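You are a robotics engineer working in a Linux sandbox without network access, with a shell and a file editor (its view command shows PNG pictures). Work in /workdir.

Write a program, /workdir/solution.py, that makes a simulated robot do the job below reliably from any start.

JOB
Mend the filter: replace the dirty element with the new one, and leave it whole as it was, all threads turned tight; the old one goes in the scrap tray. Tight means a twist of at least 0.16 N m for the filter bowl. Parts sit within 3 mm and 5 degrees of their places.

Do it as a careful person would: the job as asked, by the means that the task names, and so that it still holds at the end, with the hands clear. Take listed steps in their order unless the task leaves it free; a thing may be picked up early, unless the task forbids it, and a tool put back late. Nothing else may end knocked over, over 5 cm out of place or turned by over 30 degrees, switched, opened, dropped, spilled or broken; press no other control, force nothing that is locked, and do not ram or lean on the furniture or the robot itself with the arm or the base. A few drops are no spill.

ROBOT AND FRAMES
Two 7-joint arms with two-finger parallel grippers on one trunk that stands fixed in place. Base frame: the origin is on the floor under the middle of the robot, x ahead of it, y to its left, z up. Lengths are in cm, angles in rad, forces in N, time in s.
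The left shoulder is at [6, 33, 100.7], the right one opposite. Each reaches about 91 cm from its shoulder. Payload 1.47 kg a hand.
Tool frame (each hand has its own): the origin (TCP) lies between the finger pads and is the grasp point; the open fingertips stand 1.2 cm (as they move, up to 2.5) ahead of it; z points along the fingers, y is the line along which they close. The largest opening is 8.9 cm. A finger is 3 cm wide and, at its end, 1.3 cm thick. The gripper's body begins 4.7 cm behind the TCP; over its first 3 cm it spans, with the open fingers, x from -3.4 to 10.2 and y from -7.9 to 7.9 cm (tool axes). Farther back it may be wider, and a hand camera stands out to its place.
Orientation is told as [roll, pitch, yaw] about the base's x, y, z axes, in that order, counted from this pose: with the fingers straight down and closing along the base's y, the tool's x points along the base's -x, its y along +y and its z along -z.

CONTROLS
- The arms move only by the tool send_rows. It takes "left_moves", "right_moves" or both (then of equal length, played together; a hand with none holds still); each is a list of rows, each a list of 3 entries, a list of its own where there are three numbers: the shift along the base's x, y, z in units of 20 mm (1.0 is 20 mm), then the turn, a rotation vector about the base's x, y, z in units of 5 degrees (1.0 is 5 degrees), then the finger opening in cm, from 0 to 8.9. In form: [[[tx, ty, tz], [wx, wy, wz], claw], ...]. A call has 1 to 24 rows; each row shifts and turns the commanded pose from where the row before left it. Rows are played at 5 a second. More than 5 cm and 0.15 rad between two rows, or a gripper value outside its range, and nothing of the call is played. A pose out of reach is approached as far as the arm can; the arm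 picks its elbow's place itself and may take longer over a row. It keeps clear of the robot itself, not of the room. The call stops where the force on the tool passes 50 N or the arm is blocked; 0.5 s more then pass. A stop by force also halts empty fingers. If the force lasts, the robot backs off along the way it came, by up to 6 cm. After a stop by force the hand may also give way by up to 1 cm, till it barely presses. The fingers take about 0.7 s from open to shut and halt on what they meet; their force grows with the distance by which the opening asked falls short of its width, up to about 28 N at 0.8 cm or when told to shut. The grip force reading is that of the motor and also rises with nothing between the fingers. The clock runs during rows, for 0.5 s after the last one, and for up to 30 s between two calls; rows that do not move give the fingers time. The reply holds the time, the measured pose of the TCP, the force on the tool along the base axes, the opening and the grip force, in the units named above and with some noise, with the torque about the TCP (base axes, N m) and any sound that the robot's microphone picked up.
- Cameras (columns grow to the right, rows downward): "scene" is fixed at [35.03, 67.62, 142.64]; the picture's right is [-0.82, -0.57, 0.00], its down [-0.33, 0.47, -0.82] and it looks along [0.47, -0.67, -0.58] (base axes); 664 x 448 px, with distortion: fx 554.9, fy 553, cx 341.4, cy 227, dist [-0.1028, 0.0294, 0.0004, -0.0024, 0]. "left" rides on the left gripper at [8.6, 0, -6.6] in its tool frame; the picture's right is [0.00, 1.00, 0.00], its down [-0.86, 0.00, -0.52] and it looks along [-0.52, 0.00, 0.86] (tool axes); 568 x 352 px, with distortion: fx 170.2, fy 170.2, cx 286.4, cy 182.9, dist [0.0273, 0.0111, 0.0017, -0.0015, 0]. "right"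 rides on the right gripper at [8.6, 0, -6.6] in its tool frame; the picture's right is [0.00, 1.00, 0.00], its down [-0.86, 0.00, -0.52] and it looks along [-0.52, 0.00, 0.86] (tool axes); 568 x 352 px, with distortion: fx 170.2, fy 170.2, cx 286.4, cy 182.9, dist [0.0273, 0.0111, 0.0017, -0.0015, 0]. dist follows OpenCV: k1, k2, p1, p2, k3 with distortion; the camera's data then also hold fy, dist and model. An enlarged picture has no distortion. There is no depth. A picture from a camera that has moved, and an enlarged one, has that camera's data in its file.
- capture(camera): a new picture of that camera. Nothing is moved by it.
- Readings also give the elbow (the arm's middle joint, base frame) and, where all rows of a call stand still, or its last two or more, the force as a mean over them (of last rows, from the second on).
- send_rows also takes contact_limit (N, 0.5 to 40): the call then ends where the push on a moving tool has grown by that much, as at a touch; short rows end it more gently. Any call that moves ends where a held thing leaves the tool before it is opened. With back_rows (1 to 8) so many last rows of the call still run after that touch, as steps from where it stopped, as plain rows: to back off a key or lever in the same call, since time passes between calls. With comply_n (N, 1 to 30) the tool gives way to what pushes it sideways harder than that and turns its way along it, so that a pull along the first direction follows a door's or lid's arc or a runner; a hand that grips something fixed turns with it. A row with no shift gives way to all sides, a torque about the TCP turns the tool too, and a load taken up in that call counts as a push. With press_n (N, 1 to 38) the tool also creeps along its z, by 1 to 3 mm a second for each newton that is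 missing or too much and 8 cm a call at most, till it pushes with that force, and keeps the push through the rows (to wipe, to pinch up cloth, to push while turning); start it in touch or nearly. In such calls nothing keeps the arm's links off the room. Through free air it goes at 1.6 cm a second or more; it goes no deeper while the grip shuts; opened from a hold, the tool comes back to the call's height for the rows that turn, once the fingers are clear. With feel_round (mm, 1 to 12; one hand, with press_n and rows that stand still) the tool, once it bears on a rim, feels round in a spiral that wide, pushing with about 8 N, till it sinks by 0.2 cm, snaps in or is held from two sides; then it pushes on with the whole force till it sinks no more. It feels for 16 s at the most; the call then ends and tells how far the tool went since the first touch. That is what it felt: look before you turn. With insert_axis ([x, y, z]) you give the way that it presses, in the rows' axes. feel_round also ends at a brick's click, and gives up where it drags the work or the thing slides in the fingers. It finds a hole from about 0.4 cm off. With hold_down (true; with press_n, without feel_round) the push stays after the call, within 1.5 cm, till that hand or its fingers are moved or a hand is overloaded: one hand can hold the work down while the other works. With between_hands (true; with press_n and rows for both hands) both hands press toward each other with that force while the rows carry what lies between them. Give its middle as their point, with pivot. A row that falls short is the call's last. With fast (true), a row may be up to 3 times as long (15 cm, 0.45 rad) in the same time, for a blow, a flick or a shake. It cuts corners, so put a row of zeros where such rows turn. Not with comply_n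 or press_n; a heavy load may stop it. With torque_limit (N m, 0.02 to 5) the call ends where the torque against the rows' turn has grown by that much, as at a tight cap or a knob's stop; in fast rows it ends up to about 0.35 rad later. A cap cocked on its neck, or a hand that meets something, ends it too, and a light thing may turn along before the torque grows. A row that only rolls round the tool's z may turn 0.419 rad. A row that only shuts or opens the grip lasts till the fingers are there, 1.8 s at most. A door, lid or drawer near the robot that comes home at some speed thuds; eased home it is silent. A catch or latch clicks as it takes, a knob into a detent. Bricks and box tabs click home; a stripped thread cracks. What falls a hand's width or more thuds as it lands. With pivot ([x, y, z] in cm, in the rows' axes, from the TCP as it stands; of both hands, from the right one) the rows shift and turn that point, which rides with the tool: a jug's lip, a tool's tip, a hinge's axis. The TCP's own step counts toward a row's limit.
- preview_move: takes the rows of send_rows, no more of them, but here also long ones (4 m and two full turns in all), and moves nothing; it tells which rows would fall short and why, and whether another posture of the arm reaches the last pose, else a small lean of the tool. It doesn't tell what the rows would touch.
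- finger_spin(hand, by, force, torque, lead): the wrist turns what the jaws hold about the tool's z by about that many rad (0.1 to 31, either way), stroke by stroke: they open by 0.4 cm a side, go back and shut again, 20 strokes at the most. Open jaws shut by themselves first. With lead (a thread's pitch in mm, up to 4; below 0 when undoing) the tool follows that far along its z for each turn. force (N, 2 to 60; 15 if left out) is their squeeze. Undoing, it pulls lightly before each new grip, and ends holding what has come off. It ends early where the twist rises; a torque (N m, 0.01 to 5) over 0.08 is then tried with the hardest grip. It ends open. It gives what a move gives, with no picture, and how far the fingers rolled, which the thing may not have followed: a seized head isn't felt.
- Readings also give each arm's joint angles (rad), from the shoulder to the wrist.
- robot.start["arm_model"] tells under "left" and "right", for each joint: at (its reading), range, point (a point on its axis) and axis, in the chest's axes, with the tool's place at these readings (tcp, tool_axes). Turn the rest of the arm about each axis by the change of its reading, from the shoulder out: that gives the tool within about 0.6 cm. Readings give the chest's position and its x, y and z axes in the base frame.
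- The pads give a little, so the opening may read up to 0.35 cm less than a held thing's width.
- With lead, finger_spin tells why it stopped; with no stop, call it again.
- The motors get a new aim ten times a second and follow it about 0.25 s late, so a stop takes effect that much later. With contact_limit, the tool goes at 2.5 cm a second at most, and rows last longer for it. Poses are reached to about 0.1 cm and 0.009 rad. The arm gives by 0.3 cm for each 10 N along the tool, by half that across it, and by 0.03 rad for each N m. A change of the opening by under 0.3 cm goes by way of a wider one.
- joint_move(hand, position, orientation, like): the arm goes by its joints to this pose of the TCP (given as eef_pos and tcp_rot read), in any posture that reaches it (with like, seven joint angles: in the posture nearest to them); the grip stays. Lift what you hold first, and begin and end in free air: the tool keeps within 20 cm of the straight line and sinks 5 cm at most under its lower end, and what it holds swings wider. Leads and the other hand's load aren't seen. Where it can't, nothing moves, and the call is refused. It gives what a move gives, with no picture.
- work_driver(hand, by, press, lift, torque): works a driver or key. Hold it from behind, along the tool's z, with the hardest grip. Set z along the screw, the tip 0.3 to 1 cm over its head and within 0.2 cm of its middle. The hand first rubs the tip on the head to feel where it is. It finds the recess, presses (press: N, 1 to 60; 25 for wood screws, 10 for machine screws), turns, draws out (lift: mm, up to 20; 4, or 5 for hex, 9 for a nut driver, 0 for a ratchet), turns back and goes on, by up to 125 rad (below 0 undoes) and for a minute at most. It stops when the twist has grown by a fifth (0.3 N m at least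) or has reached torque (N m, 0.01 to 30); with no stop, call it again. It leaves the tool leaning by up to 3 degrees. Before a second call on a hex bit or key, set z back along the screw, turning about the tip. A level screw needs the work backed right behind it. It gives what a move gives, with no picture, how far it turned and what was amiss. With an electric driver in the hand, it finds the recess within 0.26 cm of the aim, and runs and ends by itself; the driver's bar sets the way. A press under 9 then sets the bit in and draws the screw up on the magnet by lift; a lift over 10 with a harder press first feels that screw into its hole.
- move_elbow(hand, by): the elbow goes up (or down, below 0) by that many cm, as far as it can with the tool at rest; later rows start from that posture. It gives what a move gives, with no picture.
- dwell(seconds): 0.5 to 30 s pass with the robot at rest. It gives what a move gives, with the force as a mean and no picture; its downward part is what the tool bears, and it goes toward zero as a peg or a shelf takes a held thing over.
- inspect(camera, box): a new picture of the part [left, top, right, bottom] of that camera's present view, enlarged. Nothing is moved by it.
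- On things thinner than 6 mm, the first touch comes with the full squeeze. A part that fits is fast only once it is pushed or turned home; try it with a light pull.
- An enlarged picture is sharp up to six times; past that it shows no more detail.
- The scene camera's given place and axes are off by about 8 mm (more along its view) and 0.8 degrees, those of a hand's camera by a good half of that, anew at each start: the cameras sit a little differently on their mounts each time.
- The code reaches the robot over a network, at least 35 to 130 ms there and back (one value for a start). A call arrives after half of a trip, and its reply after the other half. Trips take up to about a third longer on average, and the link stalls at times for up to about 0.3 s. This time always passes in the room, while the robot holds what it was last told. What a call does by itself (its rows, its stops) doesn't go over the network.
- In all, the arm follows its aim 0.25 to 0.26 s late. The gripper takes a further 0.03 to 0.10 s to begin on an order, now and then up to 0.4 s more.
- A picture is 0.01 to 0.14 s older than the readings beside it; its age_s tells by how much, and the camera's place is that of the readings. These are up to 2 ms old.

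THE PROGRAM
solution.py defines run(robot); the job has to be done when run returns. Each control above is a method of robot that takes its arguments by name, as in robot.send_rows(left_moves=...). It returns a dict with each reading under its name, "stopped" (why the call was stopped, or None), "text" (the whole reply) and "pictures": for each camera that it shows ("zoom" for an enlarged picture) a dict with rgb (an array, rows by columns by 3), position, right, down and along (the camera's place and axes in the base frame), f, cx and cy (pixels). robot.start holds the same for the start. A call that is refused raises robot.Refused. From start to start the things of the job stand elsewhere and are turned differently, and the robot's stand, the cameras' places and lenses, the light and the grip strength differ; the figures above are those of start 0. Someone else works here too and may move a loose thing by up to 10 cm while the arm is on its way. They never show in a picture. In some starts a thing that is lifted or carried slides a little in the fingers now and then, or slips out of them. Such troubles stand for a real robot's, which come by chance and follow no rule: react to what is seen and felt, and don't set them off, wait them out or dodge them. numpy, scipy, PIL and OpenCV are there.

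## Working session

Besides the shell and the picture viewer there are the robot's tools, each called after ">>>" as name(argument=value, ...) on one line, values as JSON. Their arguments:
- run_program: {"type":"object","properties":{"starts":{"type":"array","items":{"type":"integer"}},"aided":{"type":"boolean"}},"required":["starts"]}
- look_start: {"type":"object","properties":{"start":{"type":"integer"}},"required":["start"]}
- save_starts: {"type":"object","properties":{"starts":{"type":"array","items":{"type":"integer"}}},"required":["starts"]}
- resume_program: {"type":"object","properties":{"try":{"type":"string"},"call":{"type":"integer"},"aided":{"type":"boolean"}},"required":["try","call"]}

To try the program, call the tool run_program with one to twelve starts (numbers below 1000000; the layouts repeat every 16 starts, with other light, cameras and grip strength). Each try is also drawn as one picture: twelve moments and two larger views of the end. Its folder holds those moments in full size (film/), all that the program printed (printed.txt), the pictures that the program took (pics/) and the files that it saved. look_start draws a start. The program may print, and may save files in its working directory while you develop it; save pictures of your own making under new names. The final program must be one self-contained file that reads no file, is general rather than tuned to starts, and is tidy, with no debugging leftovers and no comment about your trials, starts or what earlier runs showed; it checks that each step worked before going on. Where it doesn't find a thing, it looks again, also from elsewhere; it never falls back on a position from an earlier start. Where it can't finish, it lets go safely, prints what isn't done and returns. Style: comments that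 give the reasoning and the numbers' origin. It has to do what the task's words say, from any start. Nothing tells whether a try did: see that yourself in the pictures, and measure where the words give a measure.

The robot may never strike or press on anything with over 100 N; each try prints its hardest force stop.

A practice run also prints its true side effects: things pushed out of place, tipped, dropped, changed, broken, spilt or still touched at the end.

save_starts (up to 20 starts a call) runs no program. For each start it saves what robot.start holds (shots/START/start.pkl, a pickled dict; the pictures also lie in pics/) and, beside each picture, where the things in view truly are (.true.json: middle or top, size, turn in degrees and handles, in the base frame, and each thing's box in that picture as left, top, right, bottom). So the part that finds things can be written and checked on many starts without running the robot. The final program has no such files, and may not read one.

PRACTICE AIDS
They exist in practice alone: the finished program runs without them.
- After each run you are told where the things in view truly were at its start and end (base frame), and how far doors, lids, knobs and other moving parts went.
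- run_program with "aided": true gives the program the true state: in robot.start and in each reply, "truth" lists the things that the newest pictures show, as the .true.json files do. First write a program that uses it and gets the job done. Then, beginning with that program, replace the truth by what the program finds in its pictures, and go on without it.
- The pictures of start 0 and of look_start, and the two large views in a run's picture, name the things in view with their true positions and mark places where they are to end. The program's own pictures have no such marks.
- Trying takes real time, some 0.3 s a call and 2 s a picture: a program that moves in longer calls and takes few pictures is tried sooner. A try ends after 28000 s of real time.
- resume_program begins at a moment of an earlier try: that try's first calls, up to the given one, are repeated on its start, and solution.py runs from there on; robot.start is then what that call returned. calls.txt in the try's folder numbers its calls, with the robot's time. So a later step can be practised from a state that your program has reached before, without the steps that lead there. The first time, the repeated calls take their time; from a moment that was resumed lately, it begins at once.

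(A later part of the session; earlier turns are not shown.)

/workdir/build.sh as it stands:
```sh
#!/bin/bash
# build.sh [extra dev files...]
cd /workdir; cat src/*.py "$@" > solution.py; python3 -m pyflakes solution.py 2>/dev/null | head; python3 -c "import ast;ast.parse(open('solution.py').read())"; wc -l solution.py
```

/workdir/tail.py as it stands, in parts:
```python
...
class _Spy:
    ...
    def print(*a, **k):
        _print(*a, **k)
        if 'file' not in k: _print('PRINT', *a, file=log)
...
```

```bash
cd /workdir && sed -n 1230,1580p solution.py
```

```text
        for hand in self.hands:
            hand.unfold()
        views, tray = [], None
        for hand, pose in self.lookouts():
            self.travel(hand, pose)
            views.append(hand.look())
            # The tray's size tells the bench's height to about 2 cm; a second view of the bench
            # fills in what the first has hidden.
            if len(views) > 1 and (tray := tray_in(views[-1], hand.shoulder[2] - np.arange(10, 45, 0.5))):
                break
        if not tray:
            raise Failed("the scrap tray was not found")
        self.bench = Bench(tray)
        self.find(BOWL)
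        feet = []
        for hand in sorted(self.hands, key=lambda hand: hand is not self.active):
            self.calibrate(hand)
            feet.append(self.bench.parts[BOWL].origin)
        if norm(feet[0] - feet[1]) > 1.0:
            raise Failed("the two cameras do not agree on where the filter is")
        self.home = self.bench.parts[BOWL] = upright(np.mean(feet, 0), self.bench.parts[BOWL].yaw)
        self.bench.map(views)
        self.bench.parts[OLD] = upright(self.bench.seat(OLD))
        self.travel(*next(self.lookouts()))
        self.find(NEW)

    # Picking up and setting down

    def pick_up(self, shape, goal):
        """Grip the part in a way that serves for the goal, or else for a spot on the way there.

        Where there is none, take up a part that is in the way, or drag this one toward the open.
        """
        bench = self.bench
        centre = middle(shape, bench.parts[shape])
        # A free spot is at least 9 cm from any other part.
        near = [part for part in bench.loose(shape) if apart(middle(part, bench.parts[part]), centre) < 8.5]
        if not (self.take(shape, goal)
                or any(self.take(part, bench.free_spot(part)) for part in (shape, *near))
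                or self.drag(shape)):
            raise Failed(f"the {shape.name} is where the fingers cannot get at it")

    def cheapest(self, planner, *arguments):
        """The hand for which the planner finds the better way, and that way; None if neither has one."""
        options = [(hand, *planner(hand, *arguments)) for hand in self.hands]
        hand, cost, *way = min(options, key=lambda option: option[1] + 0.3 * (option[0] is not self.active))
        return (hand, *way) if cost < np.inf else None

    def drag(self, shape):
        """Press lightly on the part with the shut fingertips and draw it along; False if there is no way."""
        plan = self.cheapest(self.bench.best_drag, shape)
        if not plan or self.bench.on_filter(self.bench.parts[shape]):
            return False
        hand, tool, shift = plan
        hand.set_fingers(0.0)
        self.travel(hand, tool.shifted(UP * 2.5))
        if hand.probe(-4.0, limit=3):
            hand.send(hand.way(hand.aim, hand.aim.shifted(shift), 0.4), press_n=4, insert_axis=[0, 0, -1])
        hand.probe(10.0, limit=12, step=1.0)
        hand.set_fingers(opening_for(shape))
        self.find(shape)
        self.find_tray()
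        return True

    def take(self, shape, goal):
        """Try for a grip on the part that serves for the goal; False if there is none to try."""
        plan = self.cheapest(self.bench.best_grasp, shape, goal)
        if plan:
            self.grip(shape, *plan)
        return bool(plan)

    def grip(self, shape, hand, tool, pose):
        """Grip the part with the tool's pose planned for it, unless it is no longer there."""
        on_part = pose.inverse() @ tool
        rise = self.headroom(tool, shape)
        hand.set_fingers(opening_for(shape))
        self.travel(hand, tool.shifted(UP * rise))
        self.bench.parts[shape] = pose
        self.find(shape)
        seen = self.bench.parts[shape]
        if not same_place(shape, seen, pose, 1.0):
            return
        tool = pose.moved_to(seen.origin, seen.z) @ on_part
        self.travel(hand, tool.shifted(UP * rise))
        # Someone may move it even now, so feel the way down and look again before shutting.
        there = (not hand.probe(-rise, limit=5) and self.spot(shape, search=False)
                 and same_place(shape, self.bench.parts[shape], seen, 0.5))
        if not (there and hand.grip(shape)):
            hand.set_fingers(opening_for(shape))
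            hand.probe(tool.origin[2] + rise - hand.aim.origin[2], limit=10)
            return
        hand.take_on(shape, self.bench.parts[shape])
        # Nothing is forced: the part has to come away with a light pull.
        if hand.probe(2.0, limit=12):
            self.let_go(hand)
            raise Failed(f"the {shape.name} does not come away")

    def hover(self, hand, goal):
        """Bring the load over the goal; gives the tool's pose for setting it down, or None."""
        tool = self.bench.best_put(hand, hand.load, goal)[1]
        if tool:
            self.travel(hand, tool.shifted(UP * goal.hover))
        return tool

    def put(self, hand, goal):
        """Set the load down by touch and let go; False if it does not get home and is still held."""
        shape = hand.load.shape
        tool = self.hover(hand, goal)
        if tool and self.bench.in_tray(goal.point):
            # The tray is loose, and may have been moved.
            self.find_tray()
            goal = self.bench.in_scrap()
            tool = self.hover(hand, goal)
        if not tool:
            return False
        hand.check_load()
        tool = set_down(tool, hand.load, goal.point)
        # Pause 1.2 cm over the seat's edge, to allow for a part that slides on the way.
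        pause = goal.entry + 1.2
        hand.move(tool.shifted(UP * goal.hover))
        touched = hand.probe(pause - goal.hover)
        if not touched:
            if goal.entry:
                hand.creep_to(tool.shifted(UP * pause))
            touched = hand.probe(-pause - 1.0, step=0.25)

        def short():
            return hand.tool.origin[2] - set_down(hand.tool, hand.load, goal.point).origin[2]

        # After an early touch, look again. A part that does not show in the grip has slid far,
        # and is best left where it touches the bench.
        slid = touched and short() > goal.slack and not hand.check_load()
        if touched and goal.slack < short() < goal.entry + 0.8:
            # It bears on the edge of its seat.
            hand.send([hand.aim] * 4, press_n=8, feel_round=5, insert_axis=[0, 0, -1])
        if (touched and short() < goal.slack) or (slid and not goal.entry):
            self.let_go(hand)
            self.find(shape)
            if self.bench.in_tray(goal.point):
                self.find_tray()
            return True
        hand.probe(tool.origin[2] + goal.hover - hand.aim.origin[2], limit=12)
        self.bench.note_taken(goal.point)
        return False

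    def let_go(self, hand):
        shape = hand.load.shape
        self.bench.parts[shape] = hand.tool @ hand.load.pose
        hand.set_fingers(opening_for(shape))
        hand.move(hand.aim.shifted(UP * self.headroom(hand.aim, shape)))

    def carry(self, shape, where, arrived):
        """Bring the part to the goal that where() gives, until it is seen to have arrived."""
        for _ in range(TRIES):
            if self.active.cramped:
                self.park()
            if load := self.active.load:
                # Where this grip does not serve, or it is another part, set that on the bench.
                if not (load.shape is shape and self.put(self.active, where())):
                    self.put(self.active, self.bench.free_spot(load.shape))
            elif arrived(self.bench.parts[shape]):
                return
            else:
                self.pick_up(shape, where())
        raise Failed(f"the {shape.name} could not be put in its place")

    def recover(self):
        """After an upset, rise clear, straighten the arm out, and look for a part that was lost."""
        hand = self.active
        if hand.load and not hand.holds():
            self.lost = hand.load.shape
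            self.bench.parts[self.lost], hand.load = hand.tool @ hand.load.pose, None
        elif hand.load and self.may_be_fast(hand):
            self.let_go(hand)
        if not hand.load:
            hand.set_fingers(max(hand.opening, hand.width + 1))
        hand.probe(8.0, limit=12, step=1.0)
        if hand.cramped or not self.lost:
            self.park()
        if self.lost:
            hand.set_fingers(OPEN)
            self.find(self.lost)
            # It may have struck the other things on the bench.
            self.find_tray()
            for shape in self.bench.loose(self.lost):
                self.travel(*next(self.over(shape)))
                self.find(shape)
            self.lost = None

    def may_be_fast(self, hand):
        """Whether the load is down on the filter, from where it must not be pulled."""
        pose = hand.tool @ hand.load.pose
        return self.bench.on_filter(pose) and pose.origin[2] < self.bench.seat(hand.load.shape)[2] + 1.0

    def persist(self, step):
        """Do the step, going on after each upset from the state that it left."""
        for attempt in range(TRIES):
            try:
                if attempt:
                    self.recover()
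                return step()
            except Upset as upset:
                print(upset)
        raise Failed("it was upset again and again")

    # The thread

    def grip_bowl(self, hand, twist):
        """Take a fresh grip on the bowl where it stands on the filter, squarely on its axis."""
        pose = hand.tool @ hand.load.pose if hand.load else self.bench.parts[BOWL]
        self.bench.parts[BOWL] = pose = pose.moved_to(at_height(self.home.origin, pose.origin[2]), UP)
        tool = hand.pose(pose.origin + UP * BOWL.holds[0], twist)
        if hand.load:
            hand.set_fingers(2 * BOWL.radius + 1.2)
            hand.roll(twist - hand.twist(), step=0.38)
        else:
            rise = self.headroom(tool, BOWL)
            self.travel(hand, tool.shifted(UP * rise))
            hand.set_fingers(opening_for(BOWL))
            if hand.probe(-rise, limit=5):
                raise Upset("the fingers do not get round the bowl")
        hand.creep_to(tool)
        if not hand.grip(BOWL):
            hand.set_fingers(opening_for(BOWL))
            raise Upset("the fingers do not hold the bowl")
        hand.take_on(BOWL, pose)

    def wind(self, hand, angle, **options):
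        """Turn the bowl (above 0 undoes it), stroke by stroke; True if the twist stopped that."""
        way = np.sign(angle)
        while abs(angle) > 1e-3:
            travel = STROKE / 2 + way * (math.pi - hand.twist())
            if not hand.load or travel < min(abs(angle), 0.5):
                self.grip_bowl(hand, math.pi - way * STROKE / 2)
                travel = STROKE
            stroke = way * min(abs(angle), travel)
            if hand.roll(stroke, stroke / TURN * PITCH, **options):
                return True
            angle -= stroke
        return False

    def unscrew(self):
        """Undo the bowl until a light pull lifts it; ends with the bowl in the hand."""
        hand = self.nearest(self.home.origin)
        angle = THREAD_TURNS * TURN + 0.8
        for _ in range(4):
            if self.wind(hand, angle, torque_limit=1.5):
                raise Failed("the bowl does not turn")
            height = hand.aim.origin[2]
            if not hand.probe(1.5, limit=10, step=0.3):
                return
            hand.move(Frame(at_height(hand.aim.origin, height), hand.aim.axes))
            angle = TURN
        raise Failed("the bowl does not come off its thread")

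    def screw_on(self):
        """Screw the bowl down from the start of its thread; True if it ends tight and home."""
        hand = self.nearest(self.home.origin)
        # The seal is squeezed over the last 0.55 rad, by 0.5 N m a rad; then comes a hard stop.
        # So wind briskly only till short of that, and go on in ever smaller steps.
        self.wind(hand, 0.7 - THREAD_TURNS * TURN, torque_limit=0.25)
        twist, left = hand.twist_felt(), 1.5 * TURN
        while twist < TIGHT and left > 0:
            step = np.clip(1.3 * (TIGHT - twist) + 0.015, 0, 0.25)
            self.wind(hand, -step)
            twist, left = hand.twist_felt(), left - step
        self.let_go(hand)
        self.find(BOWL)
        print(f"the bowl was turned down with {twist:.2f} N m")
        return twist >= TIGHT and self.is_home(BOWL, self.bench.parts[BOWL])

    # The steps

    def is_home(self, shape, pose):
        return norm(pose.origin - self.bench.seat(shape)) < 0.3 and pose.z[2] > math.cos(math.radians(5))

    def take_bowl_off(self):
        if not self.active.load and self.bench.on_filter(self.bench.parts[BOWL]):
            self.unscrew()
        self.carry(BOWL, lambda: self.bench.free_spot(BOWL),
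                   lambda pose: stands(pose) and self.bench.gap_round(BOWL, pose) > 2.0)

    def scrap_old_element(self):
        def in_tray(pose):
            return self.bench.in_tray(middle(OLD, pose))

        if not self.active.load and in_tray(self.bench.parts[OLD]):
            # It has fallen in, and may lie anyhow: set it down properly, if the fingers can get at it.
            for _ in range(3):
                if self.take(OLD, self.bench.in_scrap()) or not self.drag(OLD):
                    break
        self.carry(OLD, self.bench.in_scrap, in_tray)

    def fit_new_element(self):
        entry = SPIGOT_TOP - BOSS_TOP
        goal = Goal(self.bench.seat(NEW), entry + 2.5, slack=entry / 2, lean=0.65, entry=entry)
        self.carry(NEW, lambda: goal, lambda pose: self.is_home(NEW, pose))

    def put_bowl_on(self):
        if not self.bench.on_filter(self.bench.parts[BOWL]):
            # A bowl that has slipped may hang askew on the element, or may have knocked it off.
            self.take_bowl_off()
            self.find(NEW)
            self.fit_new_element()
        start = self.bench.seat(BOWL) + UP * THREAD_TURNS * PITCH
        entry = self.bench.seat(NEW)[2] - start[2]
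        # The thread takes wherever it is begun, and the bowl is tight 0.08 rad short of whole
        # turns from there; so it is put on pointing nearly as it was found.
        goal = Goal(start, entry + NEW.length + 2.5, lean=0.65, entry=entry, yaw=self.home.yaw - 0.08)
        for attempt in range(3):
            if attempt:
                self.unscrew()
            self.carry(BOWL, lambda: goal, self.bench.on_filter)
            if self.screw_on():
                return
        raise Failed("the bowl does not go tight on its thread")

    def withdraw(self):
        """Set down what is still held, and take the hands away."""
        hand = self.active
        if hand is None:
            return
        if hand.load and not self.may_be_fast(hand):
            self.put(hand, self.bench.free_spot(hand.load.shape))
        if hand.load:
            hand.probe(self.bench.height - hand.aim.origin[2])
            self.let_go(hand)
        self.park()


def run(robot):
    job = Job(robot)
    steps = [("find the parts", job.survey),
             ("take the bowl off", job.take_bowl_off),
             ("put the dirty element in the scrap tray", job.scrap_old_element),
             ("fit the new element", job.fit_new_element),
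             ("screw the bowl on tight", job.put_bowl_on)]
    try:
        while steps:
            job.persist(steps[0][1])
            print("done:", steps.pop(0)[0])
    except (Failed, Upset, robot.Refused) as reason:
        print(f"stopped, as {reason}. Not done: {'; '.join(name for name, _ in steps)}")
    try:
        job.withdraw()
    except (Failed, Upset, robot.Refused) as reason:
        print(f"the hands are not clear, as {reason}")
```

```bash
cd /workdir && ls runs/028_start55 && ls runs/028_start55/pics | wc -l && awk 'NR>=120 && NR<=290' runs/028_start55/calls.txt | cut -c1-220
```

```text
calls.txt
film
film.png
pics
printed.txt
solution.py
460
120 220.8 s send_rows
121 224.0 s send_rows
122 225.1 s dwell
123 225.2 s capture
124 225.3 s inspect
125 226.8 s send_rows
126 230.1 s send_rows
127 253.1 s send_rows
128 254.2 s dwell
129 254.3 s capture
130 254.4 s inspect
131 255.4 s send_rows
132 256.2 s send_rows
133 259.2 s send_rows
134 260.3 s dwell
135 260.5 s capture
136 260.6 s inspect
137 262.1 s send_rows
138 265.1 s send_rows
139 283.6 s send_rows
140 284.4 s send_rows
141 285.2 s send_rows
142 286.4 s dwell
143 286.4 s capture
144 286.5 s inspect
145 287.7 s send_rows
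146 288.5 s send_rows
147 291.5 s send_rows
148 292.6 s dwell
149 292.7 s capture
150 292.8 s inspect
151 294.3 s send_rows
152 297.3 s send_rows
153 319.5 s send_rows
154 320.3 s send_rows
155 321.1 s send_rows
156 322.2 s dwell
157 322.3 s capture
158 322.4 s inspect
159 323.4 s send_rows
160 324.2 s send_rows
161 327.2 s send_rows
162 328.3 s dwell
163 328.4 s capture
164 328.5 s inspect
165 329.9 s send_rows
166 332.9 s send_rows
167 349.5 s send_rows
168 350.6 s dwell
169 350.7 s capture
170 350.8 s inspect
171 351.9 s send_rows
172 354.9 s send_rows
173 356.0 s dwell
174 356.1 s capture
175 356.2 s inspect
176 357.7 s send_rows
177 360.9 s send_rows
178 379.6 s send_rows
179 380.7 s dwell
180 380.8 s capture
181 380.9 s inspect
182 382.0 s send_rows
183 385.0 s send_rows
184 386.1 s dwell
185 386.2 s capture
186 386.3 s inspect
187 388.1 s send_rows
188 389.5 s send_rows
189 390.6 s send_rows
190 394.4 s send_rows
191 395.6 s dwell
192 395.7 s capture
193 395.8 s inspect
194 397.1 s send_rows
195 399.7 s send_rows
196 402.1 s send_rows
197 405.5 s send_rows
198 408.4 s send_rows
199 409.8 s send_rows
200 413.6 s send_rows
201 415.4 s send_rows
202 416.5 s dwell
203 416.6 s capture
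204 416.7 s inspect
205 417.3 s inspect
206 417.8 s inspect
207 418.2 s inspect
208 418.4 s inspect
209 420.1 s inspect
210 420.5 s inspect
211 420.8 s inspect
212 421.3 s inspect
213 422.1 s inspect
214 423.1 s inspect
215 423.5 s inspect
216 424.9 s dwell
217 425.0 s capture
218 425.1 s inspect
219 425.8 s inspect
220 426.1 s inspect
221 426.5 s inspect
222 427.0 s inspect
223 428.9 s inspect
224 429.2 s inspect
225 429.5 s inspect
226 429.9 s inspect
227 430.7 s inspect
228 431.8 s inspect
229 432.1 s inspect
230 434.6 s send_rows
231 440.1 s send_rows
232 442.6 s send_rows
233 443.4 s send_rows
234 444.5 s dwell
235 444.6 s capture
236 444.7 s inspect
237 445.4 s inspect
238 445.9 s inspect
239 448.5 s inspect
240 448.9 s inspect
241 449.4 s inspect
242 449.8 s inspect
243 450.6 s inspect
244 451.5 s inspect
245 451.8 s inspect
246 456.7 s send_rows
247 457.8 s dwell
248 457.9 s capture
249 458.0 s inspect
250 458.8 s inspect
251 459.2 s inspect
252 459.5 s inspect
253 462.0 s inspect
254 462.3 s inspect
255 462.8 s inspect
256 463.1 s inspect
257 463.6 s inspect
258 464.0 s inspect
259 464.7 s inspect
260 466.2 s send_rows
261 470.9 s send_rows
262 472.0 s dwell
263 472.1 s capture
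264 472.2 s inspect
265 472.8 s inspect
266 473.1 s inspect
267 475.3 s inspect
268 475.6 s inspect
269 475.9 s inspect
270 476.2 s inspect
271 476.8 s inspect
272 477.9 s inspect
273 478.2 s inspect
274 480.8 s send_rows
275 481.8 s dwell
276 481.9 s capture
277 482.0 s inspect
278 482.7 s inspect
279 483.0 s inspect
280 483.4 s inspect
281 483.7 s inspect
282 485.9 s inspect
283 486.3 s inspect
284 486.7 s inspect
285 487.0 s inspect
286 488.6 s inspect
287 489.0 s inspect
288 492.6 s send_rows
289 495.3 s joint_move
290 496.9 s send_rows
```

```bash
cd /workdir && awk 'NR>=75 && NR<=121' runs/028_start55/calls.txt | cut -c1-220 | paste - - - ; ls runs/028_start55/pics | grep png | sed -n 1,80p | paste - - - - - -; cat tail.py
```

```text
75 114.8 s send_rows	76 119.0 s send_rows	77 120.8 s send_rows
78 124.2 s send_rows	79 125.2 s send_rows	80 126.6 s send_rows
81 130.8 s send_rows	82 132.6 s send_rows	83 136.0 s send_rows
84 137.2 s send_rows	85 138.4 s send_rows	86 139.8 s send_rows
87 144.0 s send_rows	88 145.4 s send_rows	89 148.9 s send_rows
90 149.7 s send_rows	91 151.1 s send_rows	92 155.1 s send_rows
93 156.7 s send_rows	94 158.5 s send_rows	95 160.9 s send_rows
96 162.3 s send_rows	97 166.4 s send_rows	98 168.2 s send_rows
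99 169.3 s dwell	100 169.4 s capture	101 169.5 s inspect
102 170.3 s inspect	103 173.1 s inspect	104 174.6 s dwell
105 174.6 s capture	106 180.3 s send_rows	107 183.6 s send_rows
108 184.7 s send_rows	109 185.8 s dwell	110 185.9 s capture
111 186.0 s inspect	112 209.1 s send_rows	113 214.7 s send_rows
114 216.3 s send_rows	115 217.5 s send_rows	116 218.6 s dwell
117 218.7 s capture	118 218.8 s inspect	119 220.0 s send_rows
120 220.8 s send_rows	121 224.0 s send_rows	
000_left.png	000_right.png	000_scene.png	007_left.png	010_left.png	016_right.png
019_right.png	020_zoom.png	025_right.png	026_zoom.png	032_right.png	033_zoom.png
038_right.png	039_zoom.png	045_right.png	046_zoom.png	057_left.png	058_zoom.png
063_left.png	064_zoom.png	069_left.png	070_zoom.png	075_left.png	076_zoom.png
082_left.png	083_zoom.png	123_left.png	124_zoom.png	125_zoom.png	126_zoom.png
128_left.png	134_left.png	135_zoom.png	142_left.png	143_zoom.png	149_left.png
150_zoom.png	156_left.png	157_zoom.png	162_left.png	163_zoom.png	171_left.png
172_zoom.png	177_left.png	178_zoom.png	186_left.png	187_zoom.png	192_left.png
193_zoom.png	199_left.png	200_zoom.png	204_left.png	205_zoom.png	211_left.png
212_zoom.png	216_left.png	217_zoom.png	223_left.png	224_zoom.png	235_left.png
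236_zoom.png	237_zoom.png	238_zoom.png	239_zoom.png	240_zoom.png	241_zoom.png
242_zoom.png	243_zoom.png	245_zoom.png	246_zoom.png	247_zoom.png	248_zoom.png
250_left.png	251_zoom.png	252_zoom.png	253_zoom.png	254_zoom.png	255_zoom.png
256_zoom.png	257_zoom.png				

# ======== development wrapper (not part of the final program) ========
import sys, pickle, time, traceback
_run = run
_TN = {'bowl': 'filter bowl', 'new element': 'element', 'dirty element': 'dirty element'}
FAULT = globals().get('FAULT')
class _Spy:
    def __init__(s, robot, log):
        s.r, s.log, s.start, s.Refused, s.T, s.clock, s.job, s.n = robot, log, robot.start, robot.Refused, {}, 0, None, 0
        s.upd(robot.start)
    def upd(s, r):
        for t in r.get('truth', []): s.T[t['name']] = t
        s.clock = r.get('clock', s.clock)
    def __getattr__(s, name):
        def call(**k):
            if FAULT: k = FAULT(s, name, k) or k
            r = getattr(s.r, name)(**k); s.upd(r); s.n += 1
            if name in ('send_rows', 'joint_move'):
                side = k.get('hand') or ('left' if 'left_moves' in k else 'right')
                extra = [x for x in r['text'].split('\n') if not x.startswith(('clock', 'left_', 'right_', 'chest', 'left joints allow', 'right joints allow', 'stops so far', 'stopped in'))]
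                who = [f.name for f in traceback.extract_stack()[:-1] if f.name not in ('send', '<module>', 'run', 'call')][-3:]
                print(s.n, s.clock, side[0], '/'.join(who), len(k.get(side + '_moves', [])), r[side + '_eef_pos'], r[side + '_tcp_rot'], 'F', r[side + '_contact_force'], 'Tz', r[side + '_torque'][2], 'w', r[side + '_grip_width'], 'q', [r[side + '_joint angles'][i] for i in (0, 4, 5, 6)], ('STOP ' + r['stopped'][:110]) if r['stopped'] else '', ('>> ' + ' | '.join(extra)[:300]) if extra else '', file=s.log)
            return r
        return call
def run(robot):
    global fit, print
    log = open('log.txt', 'w'); spy = _Spy(robot, log); D = []
    _fit = fit; _print = print
    def print(*a, **k):
        _print(*a, **k)
        if 'file' not in k: _print('PRINT', *a, file=log)
    def fit(views, shape, pose, free, calibrate=False):
        out, share = _fit(views, shape, pose, free, calibrate)
        t = spy.T.get(_TN[shape.name]); who = traceback.extract_stack()[-2].name
        err = np.round(middle(shape, out) - t['centre'], 2).tolist() if t else None
        print('   FIT', len(D), who, shape.name, views[0].hand.side, 'share %.2f' % share, np.round(middle(shape, out), 2).tolist(), 'tilt %.1f' % math.degrees(math.acos(min(1, out.z[2]))), 'err', err, t and (t['tilt'], t['yaw']), ('mount', np.round(views[0].hand.mount.origin, 2).tolist()) if calibrate else '', file=log)
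        v = views[-1]
        if who == 'check_load' and t: print('      INHAND true', np.round((np.array(t['centre']) - v.tool.origin) @ v.tool.axes, 2).tolist(), 'was', np.round((middle(shape, v.tool @ v.hand.load.pose) - v.tool.origin) @ v.tool.axes, 2).tolist(), 'tool tilt %.1f' % math.degrees(math.acos(min(1, -v.tool.z[2]))), file=log)
        D.append(dict(who=who, shape=shape.name, side=v.hand.side, pic=v.picture, tool=tuple(v.tool), w=v.opening, mount=tuple(v.hand.mount), guess=tuple(pose), free=free, pose=tuple(out), share=share, truth=t, clock=spy.clock))
        return out, share
    _look = Hand.look
    def look(self):
        v = _look(self)
        D.append(dict(who='look', side=self.side, pic=v.picture, tool=tuple(v.tool), w=v.opening, mount=tuple(self.mount), all=dict(spy.T), clock=spy.clock))
        return v
    Hand.look = look
    _felt = Hand.twist_felt
    def felt(self):
        t = _felt(self); print('   TWIST %.3f' % t, spy.T.get('filter bowl'), file=log); return t
    Hand.twist_felt = felt
    _init = Job.__init__
    def init(self, r): _init(self, r); spy.job = self
    Job.__init__ = init
    try:
        _run(spy)
    except Exception:
        traceback.print_exc(file=sys.stdout); traceback.print_exc(file=log)
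    pickle.dump(D, open('data.pkl', 'wb')); log.close()
```

```bash
cd /workdir && python3 - <<'E'
from PIL import Image
import glob,os
d='runs/028_start55/pics/'
names=['123_left','134_left','142_left','149_left','156_left','162_left','171_left','177_left','186_left','192_left','199_left','204_left','211_left','216_left','223_left','235_left']
W,H=426,264
im=Image.new('RGB',(W*4,H*4))
from PIL import ImageDraw
for i,n in enumerate(names):
    p=Image.open(d+n+'.png').convert('RGB').resize((W,H))
    ImageDraw.Draw(p).text((4,4),n,fill=(255,255,0))
    im.paste(p,((i%4)*W,(i//4)*H))
os.makedirs('v',exist_ok=True)
im.save('v/s55.png')
E
```

```text
(no output)
```

View /workdir/v/s55.png

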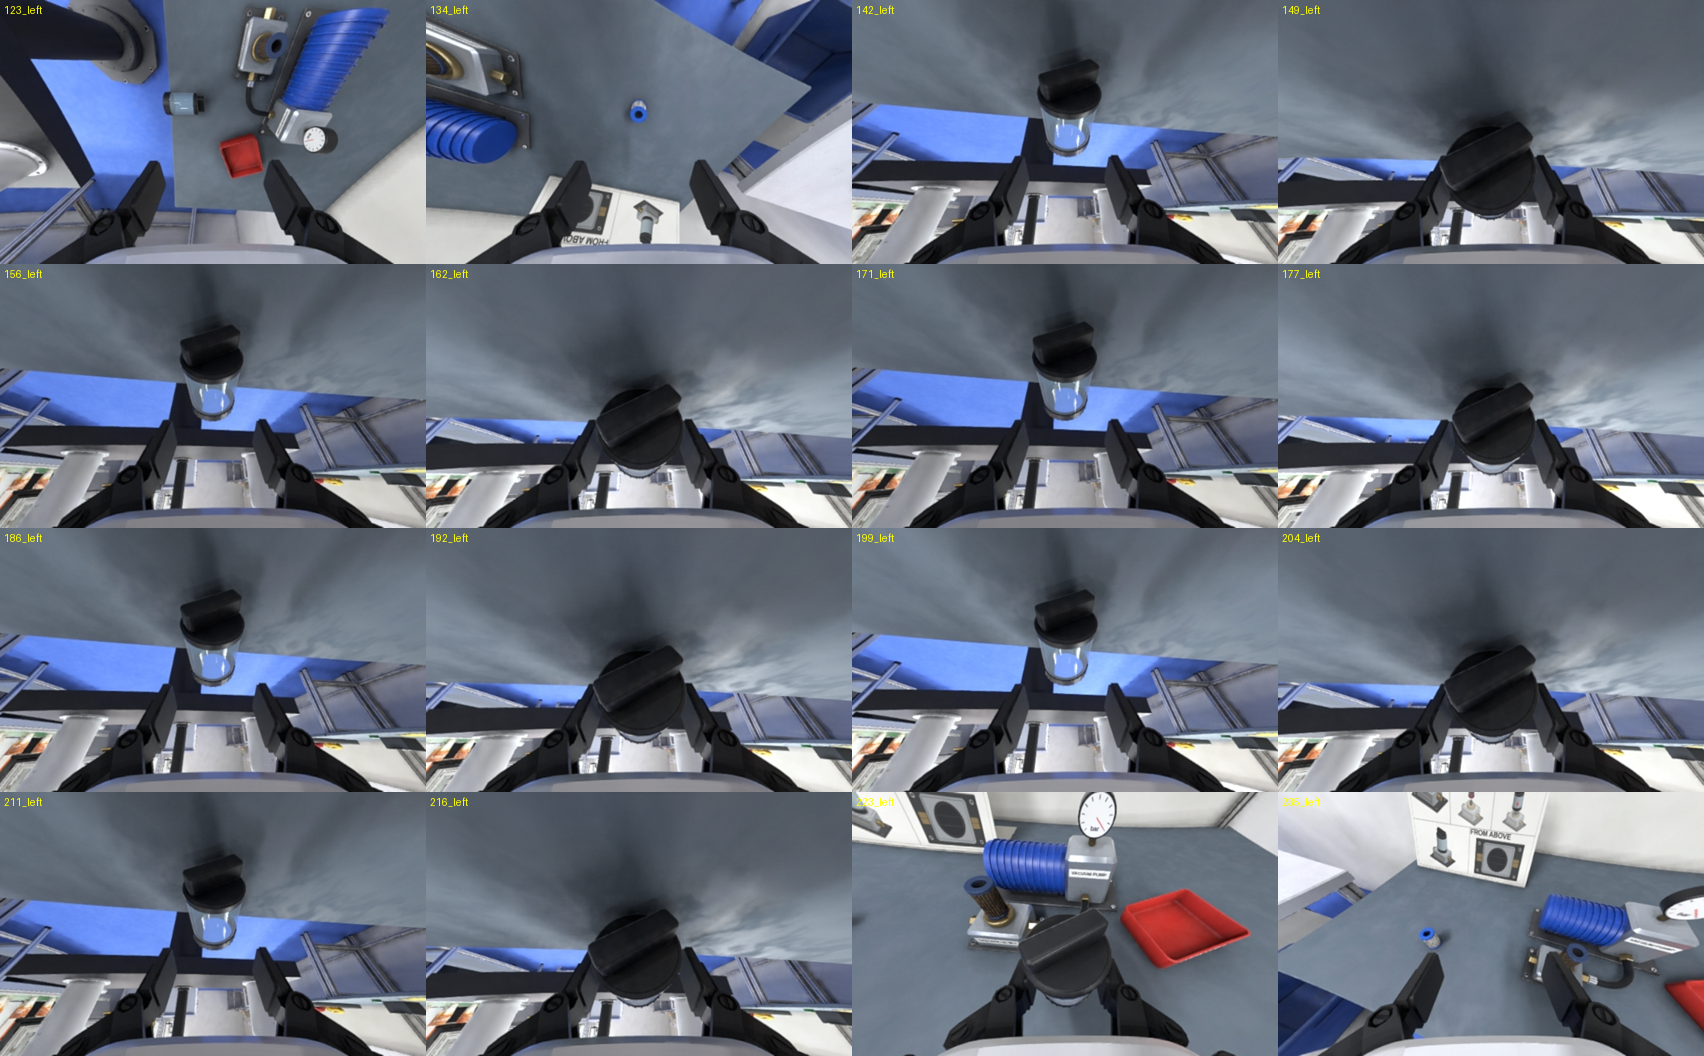

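```bash
cd /workdir && rm -rf src_028 && cp -r src src_028 && cp solution.py solution_028.py && ./build.sh tail.py && cat ctx.sh sumr.py | head -60
```

```text
1634 solution.py
#!/bin/bash
# ctx.sh DIR pattern nth before after [width] : context, without low-share fits
n=$(grep -n -- "$2" $1/log.txt | sed -n ${3}p | cut -d: -f1)
(sed -n "1,${n}p" $1/log.txt | grep -v "share 0\.[0-3]" | tail -$4; sed -n "$((n+1)),\$p" $1/log.txt | grep -v "share 0\.[0-3]" | head -$5) | sed -e 's/stopped in row \([0-9]*\) (\(left\|right\) hand): /r\1 /' -e 's/the force on the tool changed by as much as was asked.*/touch/' -e 's/, /,/g' -e 's/ Tz \S* / /' -e 's/approached as far as the arm can//' -e 's/the commanded pose is now the measured one//'| cut -c1-${6:-230}
import sys,re,glob,numpy as np
# one line per run: what the log says
for f in sorted(sum([glob.glob(a) for a in sys.argv[1:]],[]),key=lambda f:(f[:8],int(f.split('start')[-1]))):
    L=open(f+'/log.txt').read().split('\n')
    sh={};err=[];sl=[];odd=[];q0=0;q6=0;F=0;Tz=0
    for l in L:
        m=re.match(r'\s+FIT \d+ (\w+) (bowl|new element|dirty element) (\w+) share ([\d.]+) .* err (\[.*?\]|None)',l)
        if m:
            sh.setdefault(m[1][:3],[]).append(float(m[4]))
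        m=re.match(r'\s+INHAND true (\[.*?\]) was (\[.*?\])',l)
        if m:
            d=np.subtract(eval(m[1]),eval(m[2]))
            if np.linalg.norm(d)>.3: sl.append(d.round(1).tolist())
        m=re.match(r'(\d+) [\d.]+ \w (\S+) .* F (\[.*?\]) Tz (\S+) .* q (\[.*?\])(.*)',l)
        if m:
            q=eval(m[5]);q0=max(q0,abs(q[0]));q6=max(q6,abs(q[3]));F=max(F,np.linalg.norm(eval(m[3])));Tz=max(Tz,abs(float(m[4])))
            if '>>' in m[6] and 'STOP' not in m[6]: odd.append(m[1]+':'+m[6].strip()[:50])
            if 'STOP' in m[6] and not m[2].endswith('put/probe'): odd.append(m[1]+':'+m[2].split('/',1)[-1]+' '+m[6].split('): ')[-1][:30])
        if l.startswith('PRINT') and 'done:' not in l[:12] and 'turned down' not in l: odd.append(l[6:90])
    s=np.array(sh.get('spo',[0]))
    print(f[5:],'spots',len(s),'miss',(s<=.5).sum(),'lowest hit %.2f'%s[s>.5].min(initial=9),'top miss %.2f'%s[s<=.5].max(initial=0),'load',sh.get('che'),'slid',sl,'q0 %.1f q6 %.2f F %.0f Tz %.2f'%(q0,q6,F,Tz),odd)
```

>>> run_program(starts=[55,50,61,53], aided=true)

```text
start 55: the program ran to its end; ended at 428 s after 274 calls; force stops 0; side effects: none; picture: runs/029_start55/film.png
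truly, at the start (base frame, cm): element middle [65.1, 32.1, 76.5], turned 103.0 degrees; filter bowl middle [68.5, 4.0, 83.0], turned -90.0 degrees; dirty element middle [68.5, 4.0, 82.0], turned -90.0 degrees; filter scrap top [72.0, -24.4, 74.4], turned -64.0 degrees; plastic cup middle [35.0, 78.0, 90.8], turned -81.0 degrees; plastic cup middle [22.0, 78.0, 90.8], turned -90.0 degrees; cup stack middle [35.0, 78.0, 87.7], turned -81.0 degrees; cup stack middle [22.0, 78.0, 87.7], turned -90.0 degrees; plastic cup middle [35.0, 91.0, 90.8], turned -63.0 degrees; plastic cup middle [22.0, 91.0, 90.8], turned -72.0 degrees; cup stack middle [35.0, 91.0, 87.7], turned -63.0 degrees; cup stack middle [22.0, 91.0, 87.7], turned -72.0 degrees; duct tape middle [55.0, 85.0, 82.4], turned 0.0 degrees
truly, at the end (base frame, cm): element middle [68.6, 4.0, 82.0], turned 74.0 degrees; filter bowl middle [68.5, 4.0, 83.0], turned -90.0 degrees; dirty element middle [72.3, -24.2, 76.9], turned -121.0 degrees; filter scrap top [72.0, -24.4, 74.4], turned -64.0 degrees; scrap tray middle [72.0, -24.4, 75.7], turned -64.0 degrees
done: find the parts
done: take the bowl off
done: put the dirty element in the scrap tray
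done: fit the new element
the bowl was turned down with 0.28 N m
done: screw the bowl on tight

start 50: the program ran to its end; ended at 415 s after 264 calls; force stops 0; side effects: none; picture: runs/029_start50/film.png
truly, at the start (base frame, cm): element middle [55.7, 18.1, 76.5], turned 82.0 degrees; filter bowl middle [68.5, 4.0, 83.0], turned -90.0 degrees; dirty element middle [68.5, 4.0, 82.0], turned -90.0 degrees; filter scrap top [60.8, -19.1, 74.4], turned -61.0 degrees; scrap tray middle [60.8, -19.1, 75.7], turned -61.0 degrees
truly, at the end (base frame, cm): element middle [68.4, 4.0, 82.0], turned 68.0 degrees; filter bowl middle [68.5, 4.0, 83.0], turned -93.0 degrees; dirty element middle [60.9, -19.0, 76.9], turned 120.0 degrees; filter scrap top [60.8, -19.1, 74.4], turned -61.0 degrees; scrap tray middle [60.8, -19.1, 75.7], turned -61.0 degrees
done: find the parts
done: take the bowl off
done: put the dirty element in the scrap tray
done: fit the new element
the bowl was turned down with 0.27 N m
done: screw the bowl on tight

start 61: the program ran to its end; ended at 412 s after 272 calls; force stops 0; side effects: none; picture: runs/029_start61/film.png
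truly, at the start (base frame, cm): element middle [56.5, 19.2, 76.5], turned -44.0 degrees; filter bowl middle [68.5, 9.0, 83.0], turned -90.0 degrees; dirty element middle [68.5, 9.0, 82.0], turned -90.0 degrees; filter scrap top [69.1, -21.9, 74.4], turned -89.0 degrees; scrap tray middle [69.1, -21.9, 75.7], turned -89.0 degrees
truly, at the end (base frame, cm): element middle [68.6, 9.0, 82.0], turned -58.0 degrees; filter bowl middle [68.5, 9.0, 83.0], turned -90.0 degrees; dirty element middle [69.3, -21.9, 76.9], turned -120.0 degrees; filter scrap top [69.1, -21.9, 74.4], turned -89.0 degrees; scrap tray middle [69.1, -21.9, 75.7], turned -89.0 degrees
done: find the parts
done: take the bowl off
done: put the dirty element in the scrap tray
done: fit the new element
the bowl was turned down with 0.26 N m
done: screw the bowl on tight

start 53: the program ran to its end; ended at 452 s after 306 calls; force stops 0; side effects: none; picture: runs/029_start53/film.png
truly, at the start (base frame, cm): element middle [73.5, 13.4, 76.5], turned -32.0 degrees; filter bowl middle [68.5, 4.0, 83.0], turned -90.0 degrees; dirty element middle [68.5, 4.0, 82.0], turned -90.0 degrees; filter scrap top [61.1, -13.6, 74.4], turned -110.0 degrees; scrap tray middle [61.1, -13.6, 75.7], turned -110.0 degrees
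truly, at the end (base frame, cm): element middle [68.4, 4.0, 82.0], turned -46.0 degrees; filter bowl middle [68.5, 4.0, 83.0], turned -91.0 degrees; dirty element middle [61.1, -13.5, 76.9], turned 30.0 degrees; filter scrap top [61.2, -13.6, 74.4], turned -110.0 degrees; scrap tray middle [61.2, -13.6, 75.7], turned -110.0 degrees
done: find the parts
done: take the bowl off
done: put the dirty element in the scrap tray
done: fit the new element
the bowl was turned down with 0.27 N m
done: screw the bowl on tight
```

```bash
cd /workdir && cat > solution.py <<'E'
def run(robot):
    print({k: v for k, v in robot.start.items() if k.startswith('left') or k in ('stopped', 'clock')})
    for cam in ('left', 'scene'):
        r = robot.capture(camera=cam)
        print([t for t in r.get('truth', []) if t['name'] == 'filter bowl'])
    r = robot.dwell(seconds=0.5)
    print(r['text'])
E
grep -h TWIST runs/029_start*/log.txt | cut -c1-200 | head -50
```

```text
   TWIST -0.053 {'name': 'filter bowl', 'centre': [68.5, 4.0, 83.0], 'size': [5.4, 5.4, 9.0], 'yaw': -54.0, 'tilt': 0, 'foot_top_z': [78.5, 87.5]}
   TWIST 0.023 {'name': 'filter bowl', 'centre': [68.5, 4.0, 83.0], 'size': [5.4, 5.4, 9.0], 'yaw': -68.0, 'tilt': 0, 'foot_top_z': [78.5, 87.5]}
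   TWIST 0.152 {'name': 'filter bowl', 'centre': [68.5, 4.0, 83.0], 'size': [5.4, 5.4, 9.0], 'yaw': -82.0, 'tilt': 0, 'foot_top_z': [78.5, 87.5]}
   TWIST 0.247 {'name': 'filter bowl', 'centre': [68.5, 4.0, 83.0], 'size': [5.4, 5.4, 9.0], 'yaw': -90.0, 'tilt': 0, 'foot_top_z': [78.5, 87.5]}
   TWIST 0.232 {'name': 'filter bowl', 'centre': [68.5, 4.0, 83.0], 'size': [5.4, 5.4, 9.0], 'yaw': -91.0, 'tilt': 0, 'foot_top_z': [78.5, 87.5]}
   TWIST 0.265 {'name': 'filter bowl', 'centre': [68.5, 4.0, 83.0], 'size': [5.4, 5.4, 9.0], 'yaw': -93.0, 'tilt': 0, 'foot_top_z': [78.5, 87.5]}
   TWIST -0.040 {'name': 'filter bowl', 'centre': [68.5, 4.0, 83.0], 'size': [5.4, 5.4, 9.0], 'yaw': -53.0, 'tilt': 0, 'foot_top_z': [78.5, 87.5]}
   TWIST 0.053 {'name': 'filter bowl', 'centre': [68.5, 4.0, 83.0], 'size': [5.4, 5.4, 9.0], 'yaw': -68.0, 'tilt': 0, 'foot_top_z': [78.5, 87.5]}
   TWIST 0.205 {'name': 'filter bowl', 'centre': [68.5, 4.0, 83.0], 'size': [5.4, 5.4, 9.0], 'yaw': -82.0, 'tilt': 0, 'foot_top_z': [78.5, 87.5]}
   TWIST 0.235 {'name': 'filter bowl', 'centre': [68.5, 4.0, 83.0], 'size': [5.4, 5.4, 9.0], 'yaw': -86.0, 'tilt': 0, 'foot_top_z': [78.5, 87.5]}
   TWIST 0.210 {'name': 'filter bowl', 'centre': [68.5, 4.0, 83.0], 'size': [5.4, 5.4, 9.0], 'yaw': -88.0, 'tilt': 0, 'foot_top_z': [78.5, 87.5]}
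   TWIST 0.268 {'name': 'filter bowl', 'centre': [68.5, 4.0, 83.0], 'size': [5.4, 5.4, 9.0], 'yaw': -91.0, 'tilt': 0, 'foot_top_z': [78.5, 87.5]}
   TWIST -0.003 {'name': 'filter bowl', 'centre': [68.5, 4.0, 83.0], 'size': [5.4, 5.4, 9.0], 'yaw': -55.0, 'tilt': 0, 'foot_top_z': [78.5, 87.5]}
   TWIST 0.013 {'name': 'filter bowl', 'centre': [68.5, 4.0, 83.0], 'size': [5.4, 5.4, 9.0], 'yaw': -69.0, 'tilt': 0, 'foot_top_z': [78.5, 87.5]}
   TWIST 0.178 {'name': 'filter bowl', 'centre': [68.5, 4.0, 83.0], 'size': [5.4, 5.4, 9.0], 'yaw': -83.0, 'tilt': 0, 'foot_top_z': [78.5, 87.5]}
   TWIST 0.247 {'name': 'filter bowl', 'centre': [68.5, 4.0, 83.0], 'size': [5.4, 5.4, 9.0], 'yaw': -89.0, 'tilt': 0, 'foot_top_z': [78.5, 87.5]}
   TWIST 0.275 {'name': 'filter bowl', 'centre': [68.5, 4.0, 83.0], 'size': [5.4, 5.4, 9.0], 'yaw': -90.0, 'tilt': 0, 'foot_top_z': [78.5, 87.5]}
   TWIST 0.030 {'name': 'filter bowl', 'centre': [68.5, 9.0, 83.0], 'size': [5.4, 5.4, 9.0], 'yaw': -56.0, 'tilt': 0, 'foot_top_z': [78.5, 87.5]}
   TWIST 0.053 {'name': 'filter bowl', 'centre': [68.5, 9.0, 83.0], 'size': [5.4, 5.4, 9.0], 'yaw': -70.0, 'tilt': 0, 'foot_top_z': [78.5, 87.5]}
   TWIST 0.230 {'name': 'filter bowl', 'centre': [68.5, 9.0, 83.0], 'size': [5.4, 5.4, 9.0], 'yaw': -84.0, 'tilt': 0, 'foot_top_z': [78.5, 87.5]}
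   TWIST 0.217 {'name': 'filter bowl', 'centre': [68.5, 9.0, 83.0], 'size': [5.4, 5.4, 9.0], 'yaw': -86.0, 'tilt': 0, 'foot_top_z': [78.5, 87.5]}
   TWIST 0.247 {'name': 'filter bowl', 'centre': [68.5, 9.0, 83.0], 'size': [5.4, 5.4, 9.0], 'yaw': -89.0, 'tilt': 0, 'foot_top_z': [78.5, 87.5]}
   TWIST 0.260 {'name': 'filter bowl', 'centre': [68.5, 9.0, 83.0], 'size': [5.4, 5.4, 9.0], 'yaw': -90.0, 'tilt': 0, 'foot_top_z': [78.5, 87.5]}
```

>>> resume_program(try="028_start55", call=196, aided=true)

```text
start 55: the program ran to its end; ended at 403 s after 3 calls; force stops 0; side effects: none; picture: runs/030_start55/film.png
truly, at the start (base frame, cm): element middle [65.1, 32.1, 76.5], turned 103.0 degrees; filter bowl middle [68.5, 4.0, 83.0], turned -90.0 degrees; dirty element middle [68.5, 4.0, 82.0], turned -90.0 degrees; filter scrap top [72.0, -24.4, 74.4], turned -64.0 degrees; plastic cup middle [35.0, 78.0, 90.8], turned -81.0 degrees; plastic cup middle [22.0, 78.0, 90.8], turned -90.0 degrees; cup stack middle [35.0, 78.0, 87.7], turned -81.0 degrees; cup stack middle [22.0, 78.0, 87.7], turned -90.0 degrees; plastic cup middle [35.0, 91.0, 90.8], turned -63.0 degrees; plastic cup middle [22.0, 91.0, 90.8], turned -72.0 degrees; cup stack middle [35.0, 91.0, 87.7], turned -63.0 degrees; cup stack middle [22.0, 91.0, 87.7], turned -72.0 degrees; duct tape middle [55.0, 85.0, 82.4], turned 0.0 degrees
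truly, at the end (base frame, cm): element middle [65.1, 32.1, 76.5], turned 103.0 degrees; filter bowl middle [52.2, -3.6, 76.6], turned -96.0 degrees; dirty element middle [68.5, 4.0, 82.0], turned -90.0 degrees; filter scrap top [72.0, -24.4, 74.4], turned -64.0 degrees; scrap tray middle [72.0, -24.4, 75.7], turned -64.0 degrees
{'stopped': None, 'clock': 401.2, 'left_eef_pos': [59.52, -7.18, 81.76], 'left_tcp_rot': [0.001, 1.126, -3.032], 'left_contact_force': [-0.2, 0.2, -0.4], 'left_torque': [0.02, 0.0, -0.01], 'left_grip_width': 0.03, 'left_gripper_force': 16.3, 'left_joint angles': [1.817, 1.412, -1.178, 1.902, 0.421, 0.059, 1.147], 'left_elbow': [3.61, 3.48, 103.42], "left joints allow a turn about the tool's z of": [5.411, -2.443]}
[{'name': 'filter bowl', 'centre': [52.2, -3.6, 76.6], 'size': [5.4, 5.4, 9.0], 'yaw': -96.0, 'tilt': 89, 'foot_top_z': [73.3, 79.8]}]
[{'name': 'filter bowl', 'centre': [52.2, -3.6, 76.6], 'size': [5.4, 5.4, 9.0], 'yaw': -96.0, 'tilt': 89, 'foot_top_z': [73.3, 79.8]}]
clock: 402.5
left_eef_pos: [59.54, -7.18, 81.8]
left_tcp_rot: [0.003, 1.126, -3.032]
left_contact_force: [-0.8, -0.2, -0.3]
left_mean force: [0.32, 0.06, 0.2]
left_torque: [0.02, 0.01, -0.04]
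left_grip_width: 0.03
left_gripper_force: 16.2
left_joint angles: [1.815, 1.412, -1.18, 1.901, 0.421, 0.059, 1.147]
left_elbow: [3.52, 3.34, 103.33]
right_eef_pos: [42.01, -33.02, 105.68]
right_tcp_rot: [0.0, -0.003, -0.398]
right_contact_force: [-0.2, -0.6, 0.5]
right_mean force: [-0.12, -0.45, -0.01]
right_torque: [0.02, -0.02, 0.0]
right_grip_width: 8.87
right_gripper_force: 0.1
right_joint angles: [0.197, -0.414, -0.159, 2.182, -0.066, 1.367, -2.681]
right_elbow: [-0.69, -34.97, 129.63]
chest position: [0.01, 0.01, 100.69]
chest axes: [[1.0, 0.0, 0.0], [0.0, 1.0, 0.0], [0.0, 0.0, 1.0]]
```

>>> resume_program(try="028_start55", call=195, aided=true)

```text
start 55: the program ran to its end; ended at 400 s after 3 calls; force stops 0; side effects: none; picture: runs/031_start55/film.png
truly, at the start (base frame, cm): element middle [65.1, 32.1, 76.5], turned 103.0 degrees; filter bowl middle [68.5, 4.0, 83.0], turned -90.0 degrees; dirty element middle [68.5, 4.0, 82.0], turned -90.0 degrees; filter scrap top [72.0, -24.4, 74.4], turned -64.0 degrees; plastic cup middle [35.0, 78.0, 90.8], turned -81.0 degrees; plastic cup middle [22.0, 78.0, 90.8], turned -90.0 degrees; cup stack middle [35.0, 78.0, 87.7], turned -81.0 degrees; cup stack middle [22.0, 78.0, 87.7], turned -90.0 degrees; plastic cup middle [35.0, 91.0, 90.8], turned -63.0 degrees; plastic cup middle [22.0, 91.0, 90.8], turned -72.0 degrees; cup stack middle [35.0, 91.0, 87.7], turned -63.0 degrees; cup stack middle [22.0, 91.0, 87.7], turned -72.0 degrees; duct tape middle [55.0, 85.0, 82.4], turned 0.0 degrees
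truly, at the end (base frame, cm): element middle [65.1, 32.1, 76.5], turned 103.0 degrees; filter bowl middle [52.2, -3.6, 76.6], turned -96.0 degrees; dirty element middle [68.5, 4.0, 82.0], turned -90.0 degrees; filter scrap top [72.0, -24.4, 74.4], turned -64.0 degrees; scrap tray middle [72.0, -24.4, 75.7], turned -64.0 degrees
{'stopped': None, 'clock': 398.9, 'left_eef_pos': [59.57, -7.19, 83.85], 'left_tcp_rot': [0.003, 1.126, -3.032], 'left_contact_force': [-0.2, 0.1, -0.3], 'left_torque': [0.02, 0.0, -0.01], 'left_grip_width': 0.03, 'left_gripper_force': 16.3, 'left_joint angles': [1.826, 1.368, -1.201, 1.918, 0.407, 0.07, 1.119], 'left_elbow': [3.41, 3.68, 104.82], "left joints allow a turn about the tool's z of": [5.411, -2.443]}
[{'name': 'filter bowl', 'centre': [52.2, -3.6, 76.6], 'size': [5.4, 5.4, 9.0], 'yaw': -96.0, 'tilt': 89, 'foot_top_z': [73.3, 79.8]}]
[{'name': 'filter bowl', 'centre': [52.2, -3.6, 76.6], 'size': [5.4, 5.4, 9.0], 'yaw': -96.0, 'tilt': 89, 'foot_top_z': [73.3, 79.8]}]
clock: 400.2
left_eef_pos: [59.58, -7.18, 83.83]
left_tcp_rot: [0.003, 1.126, -3.032]
left_contact_force: [-0.8, -0.2, -0.3]
left_mean force: [0.32, 0.06, 0.2]
left_torque: [0.02, 0.01, -0.04]
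left_grip_width: 0.03
left_gripper_force: 16.2
left_joint angles: [1.826, 1.368, -1.199, 1.918, 0.407, 0.07, 1.119]
left_elbow: [3.41, 3.68, 104.82]
right_eef_pos: [42.01, -33.01, 105.68]
right_tcp_rot: [0.0, -0.003, -0.398]
right_contact_force: [-0.3, -0.2, -0.2]
right_mean force: [-0.07, -0.19, 0.15]
right_torque: [-0.01, -0.06, 0.0]
right_grip_width: 8.87
right_gripper_force: 0.1
right_joint angles: [0.197, -0.414, -0.159, 2.182, -0.066, 1.367, -2.681]
right_elbow: [-0.69, -34.97, 129.63]
chest position: [0.01, 0.01, 100.69]
chest axes: [[1.0, 0.0, 0.0], [0.0, 1.0, 0.0], [0.0, 0.0, 1.0]]
```

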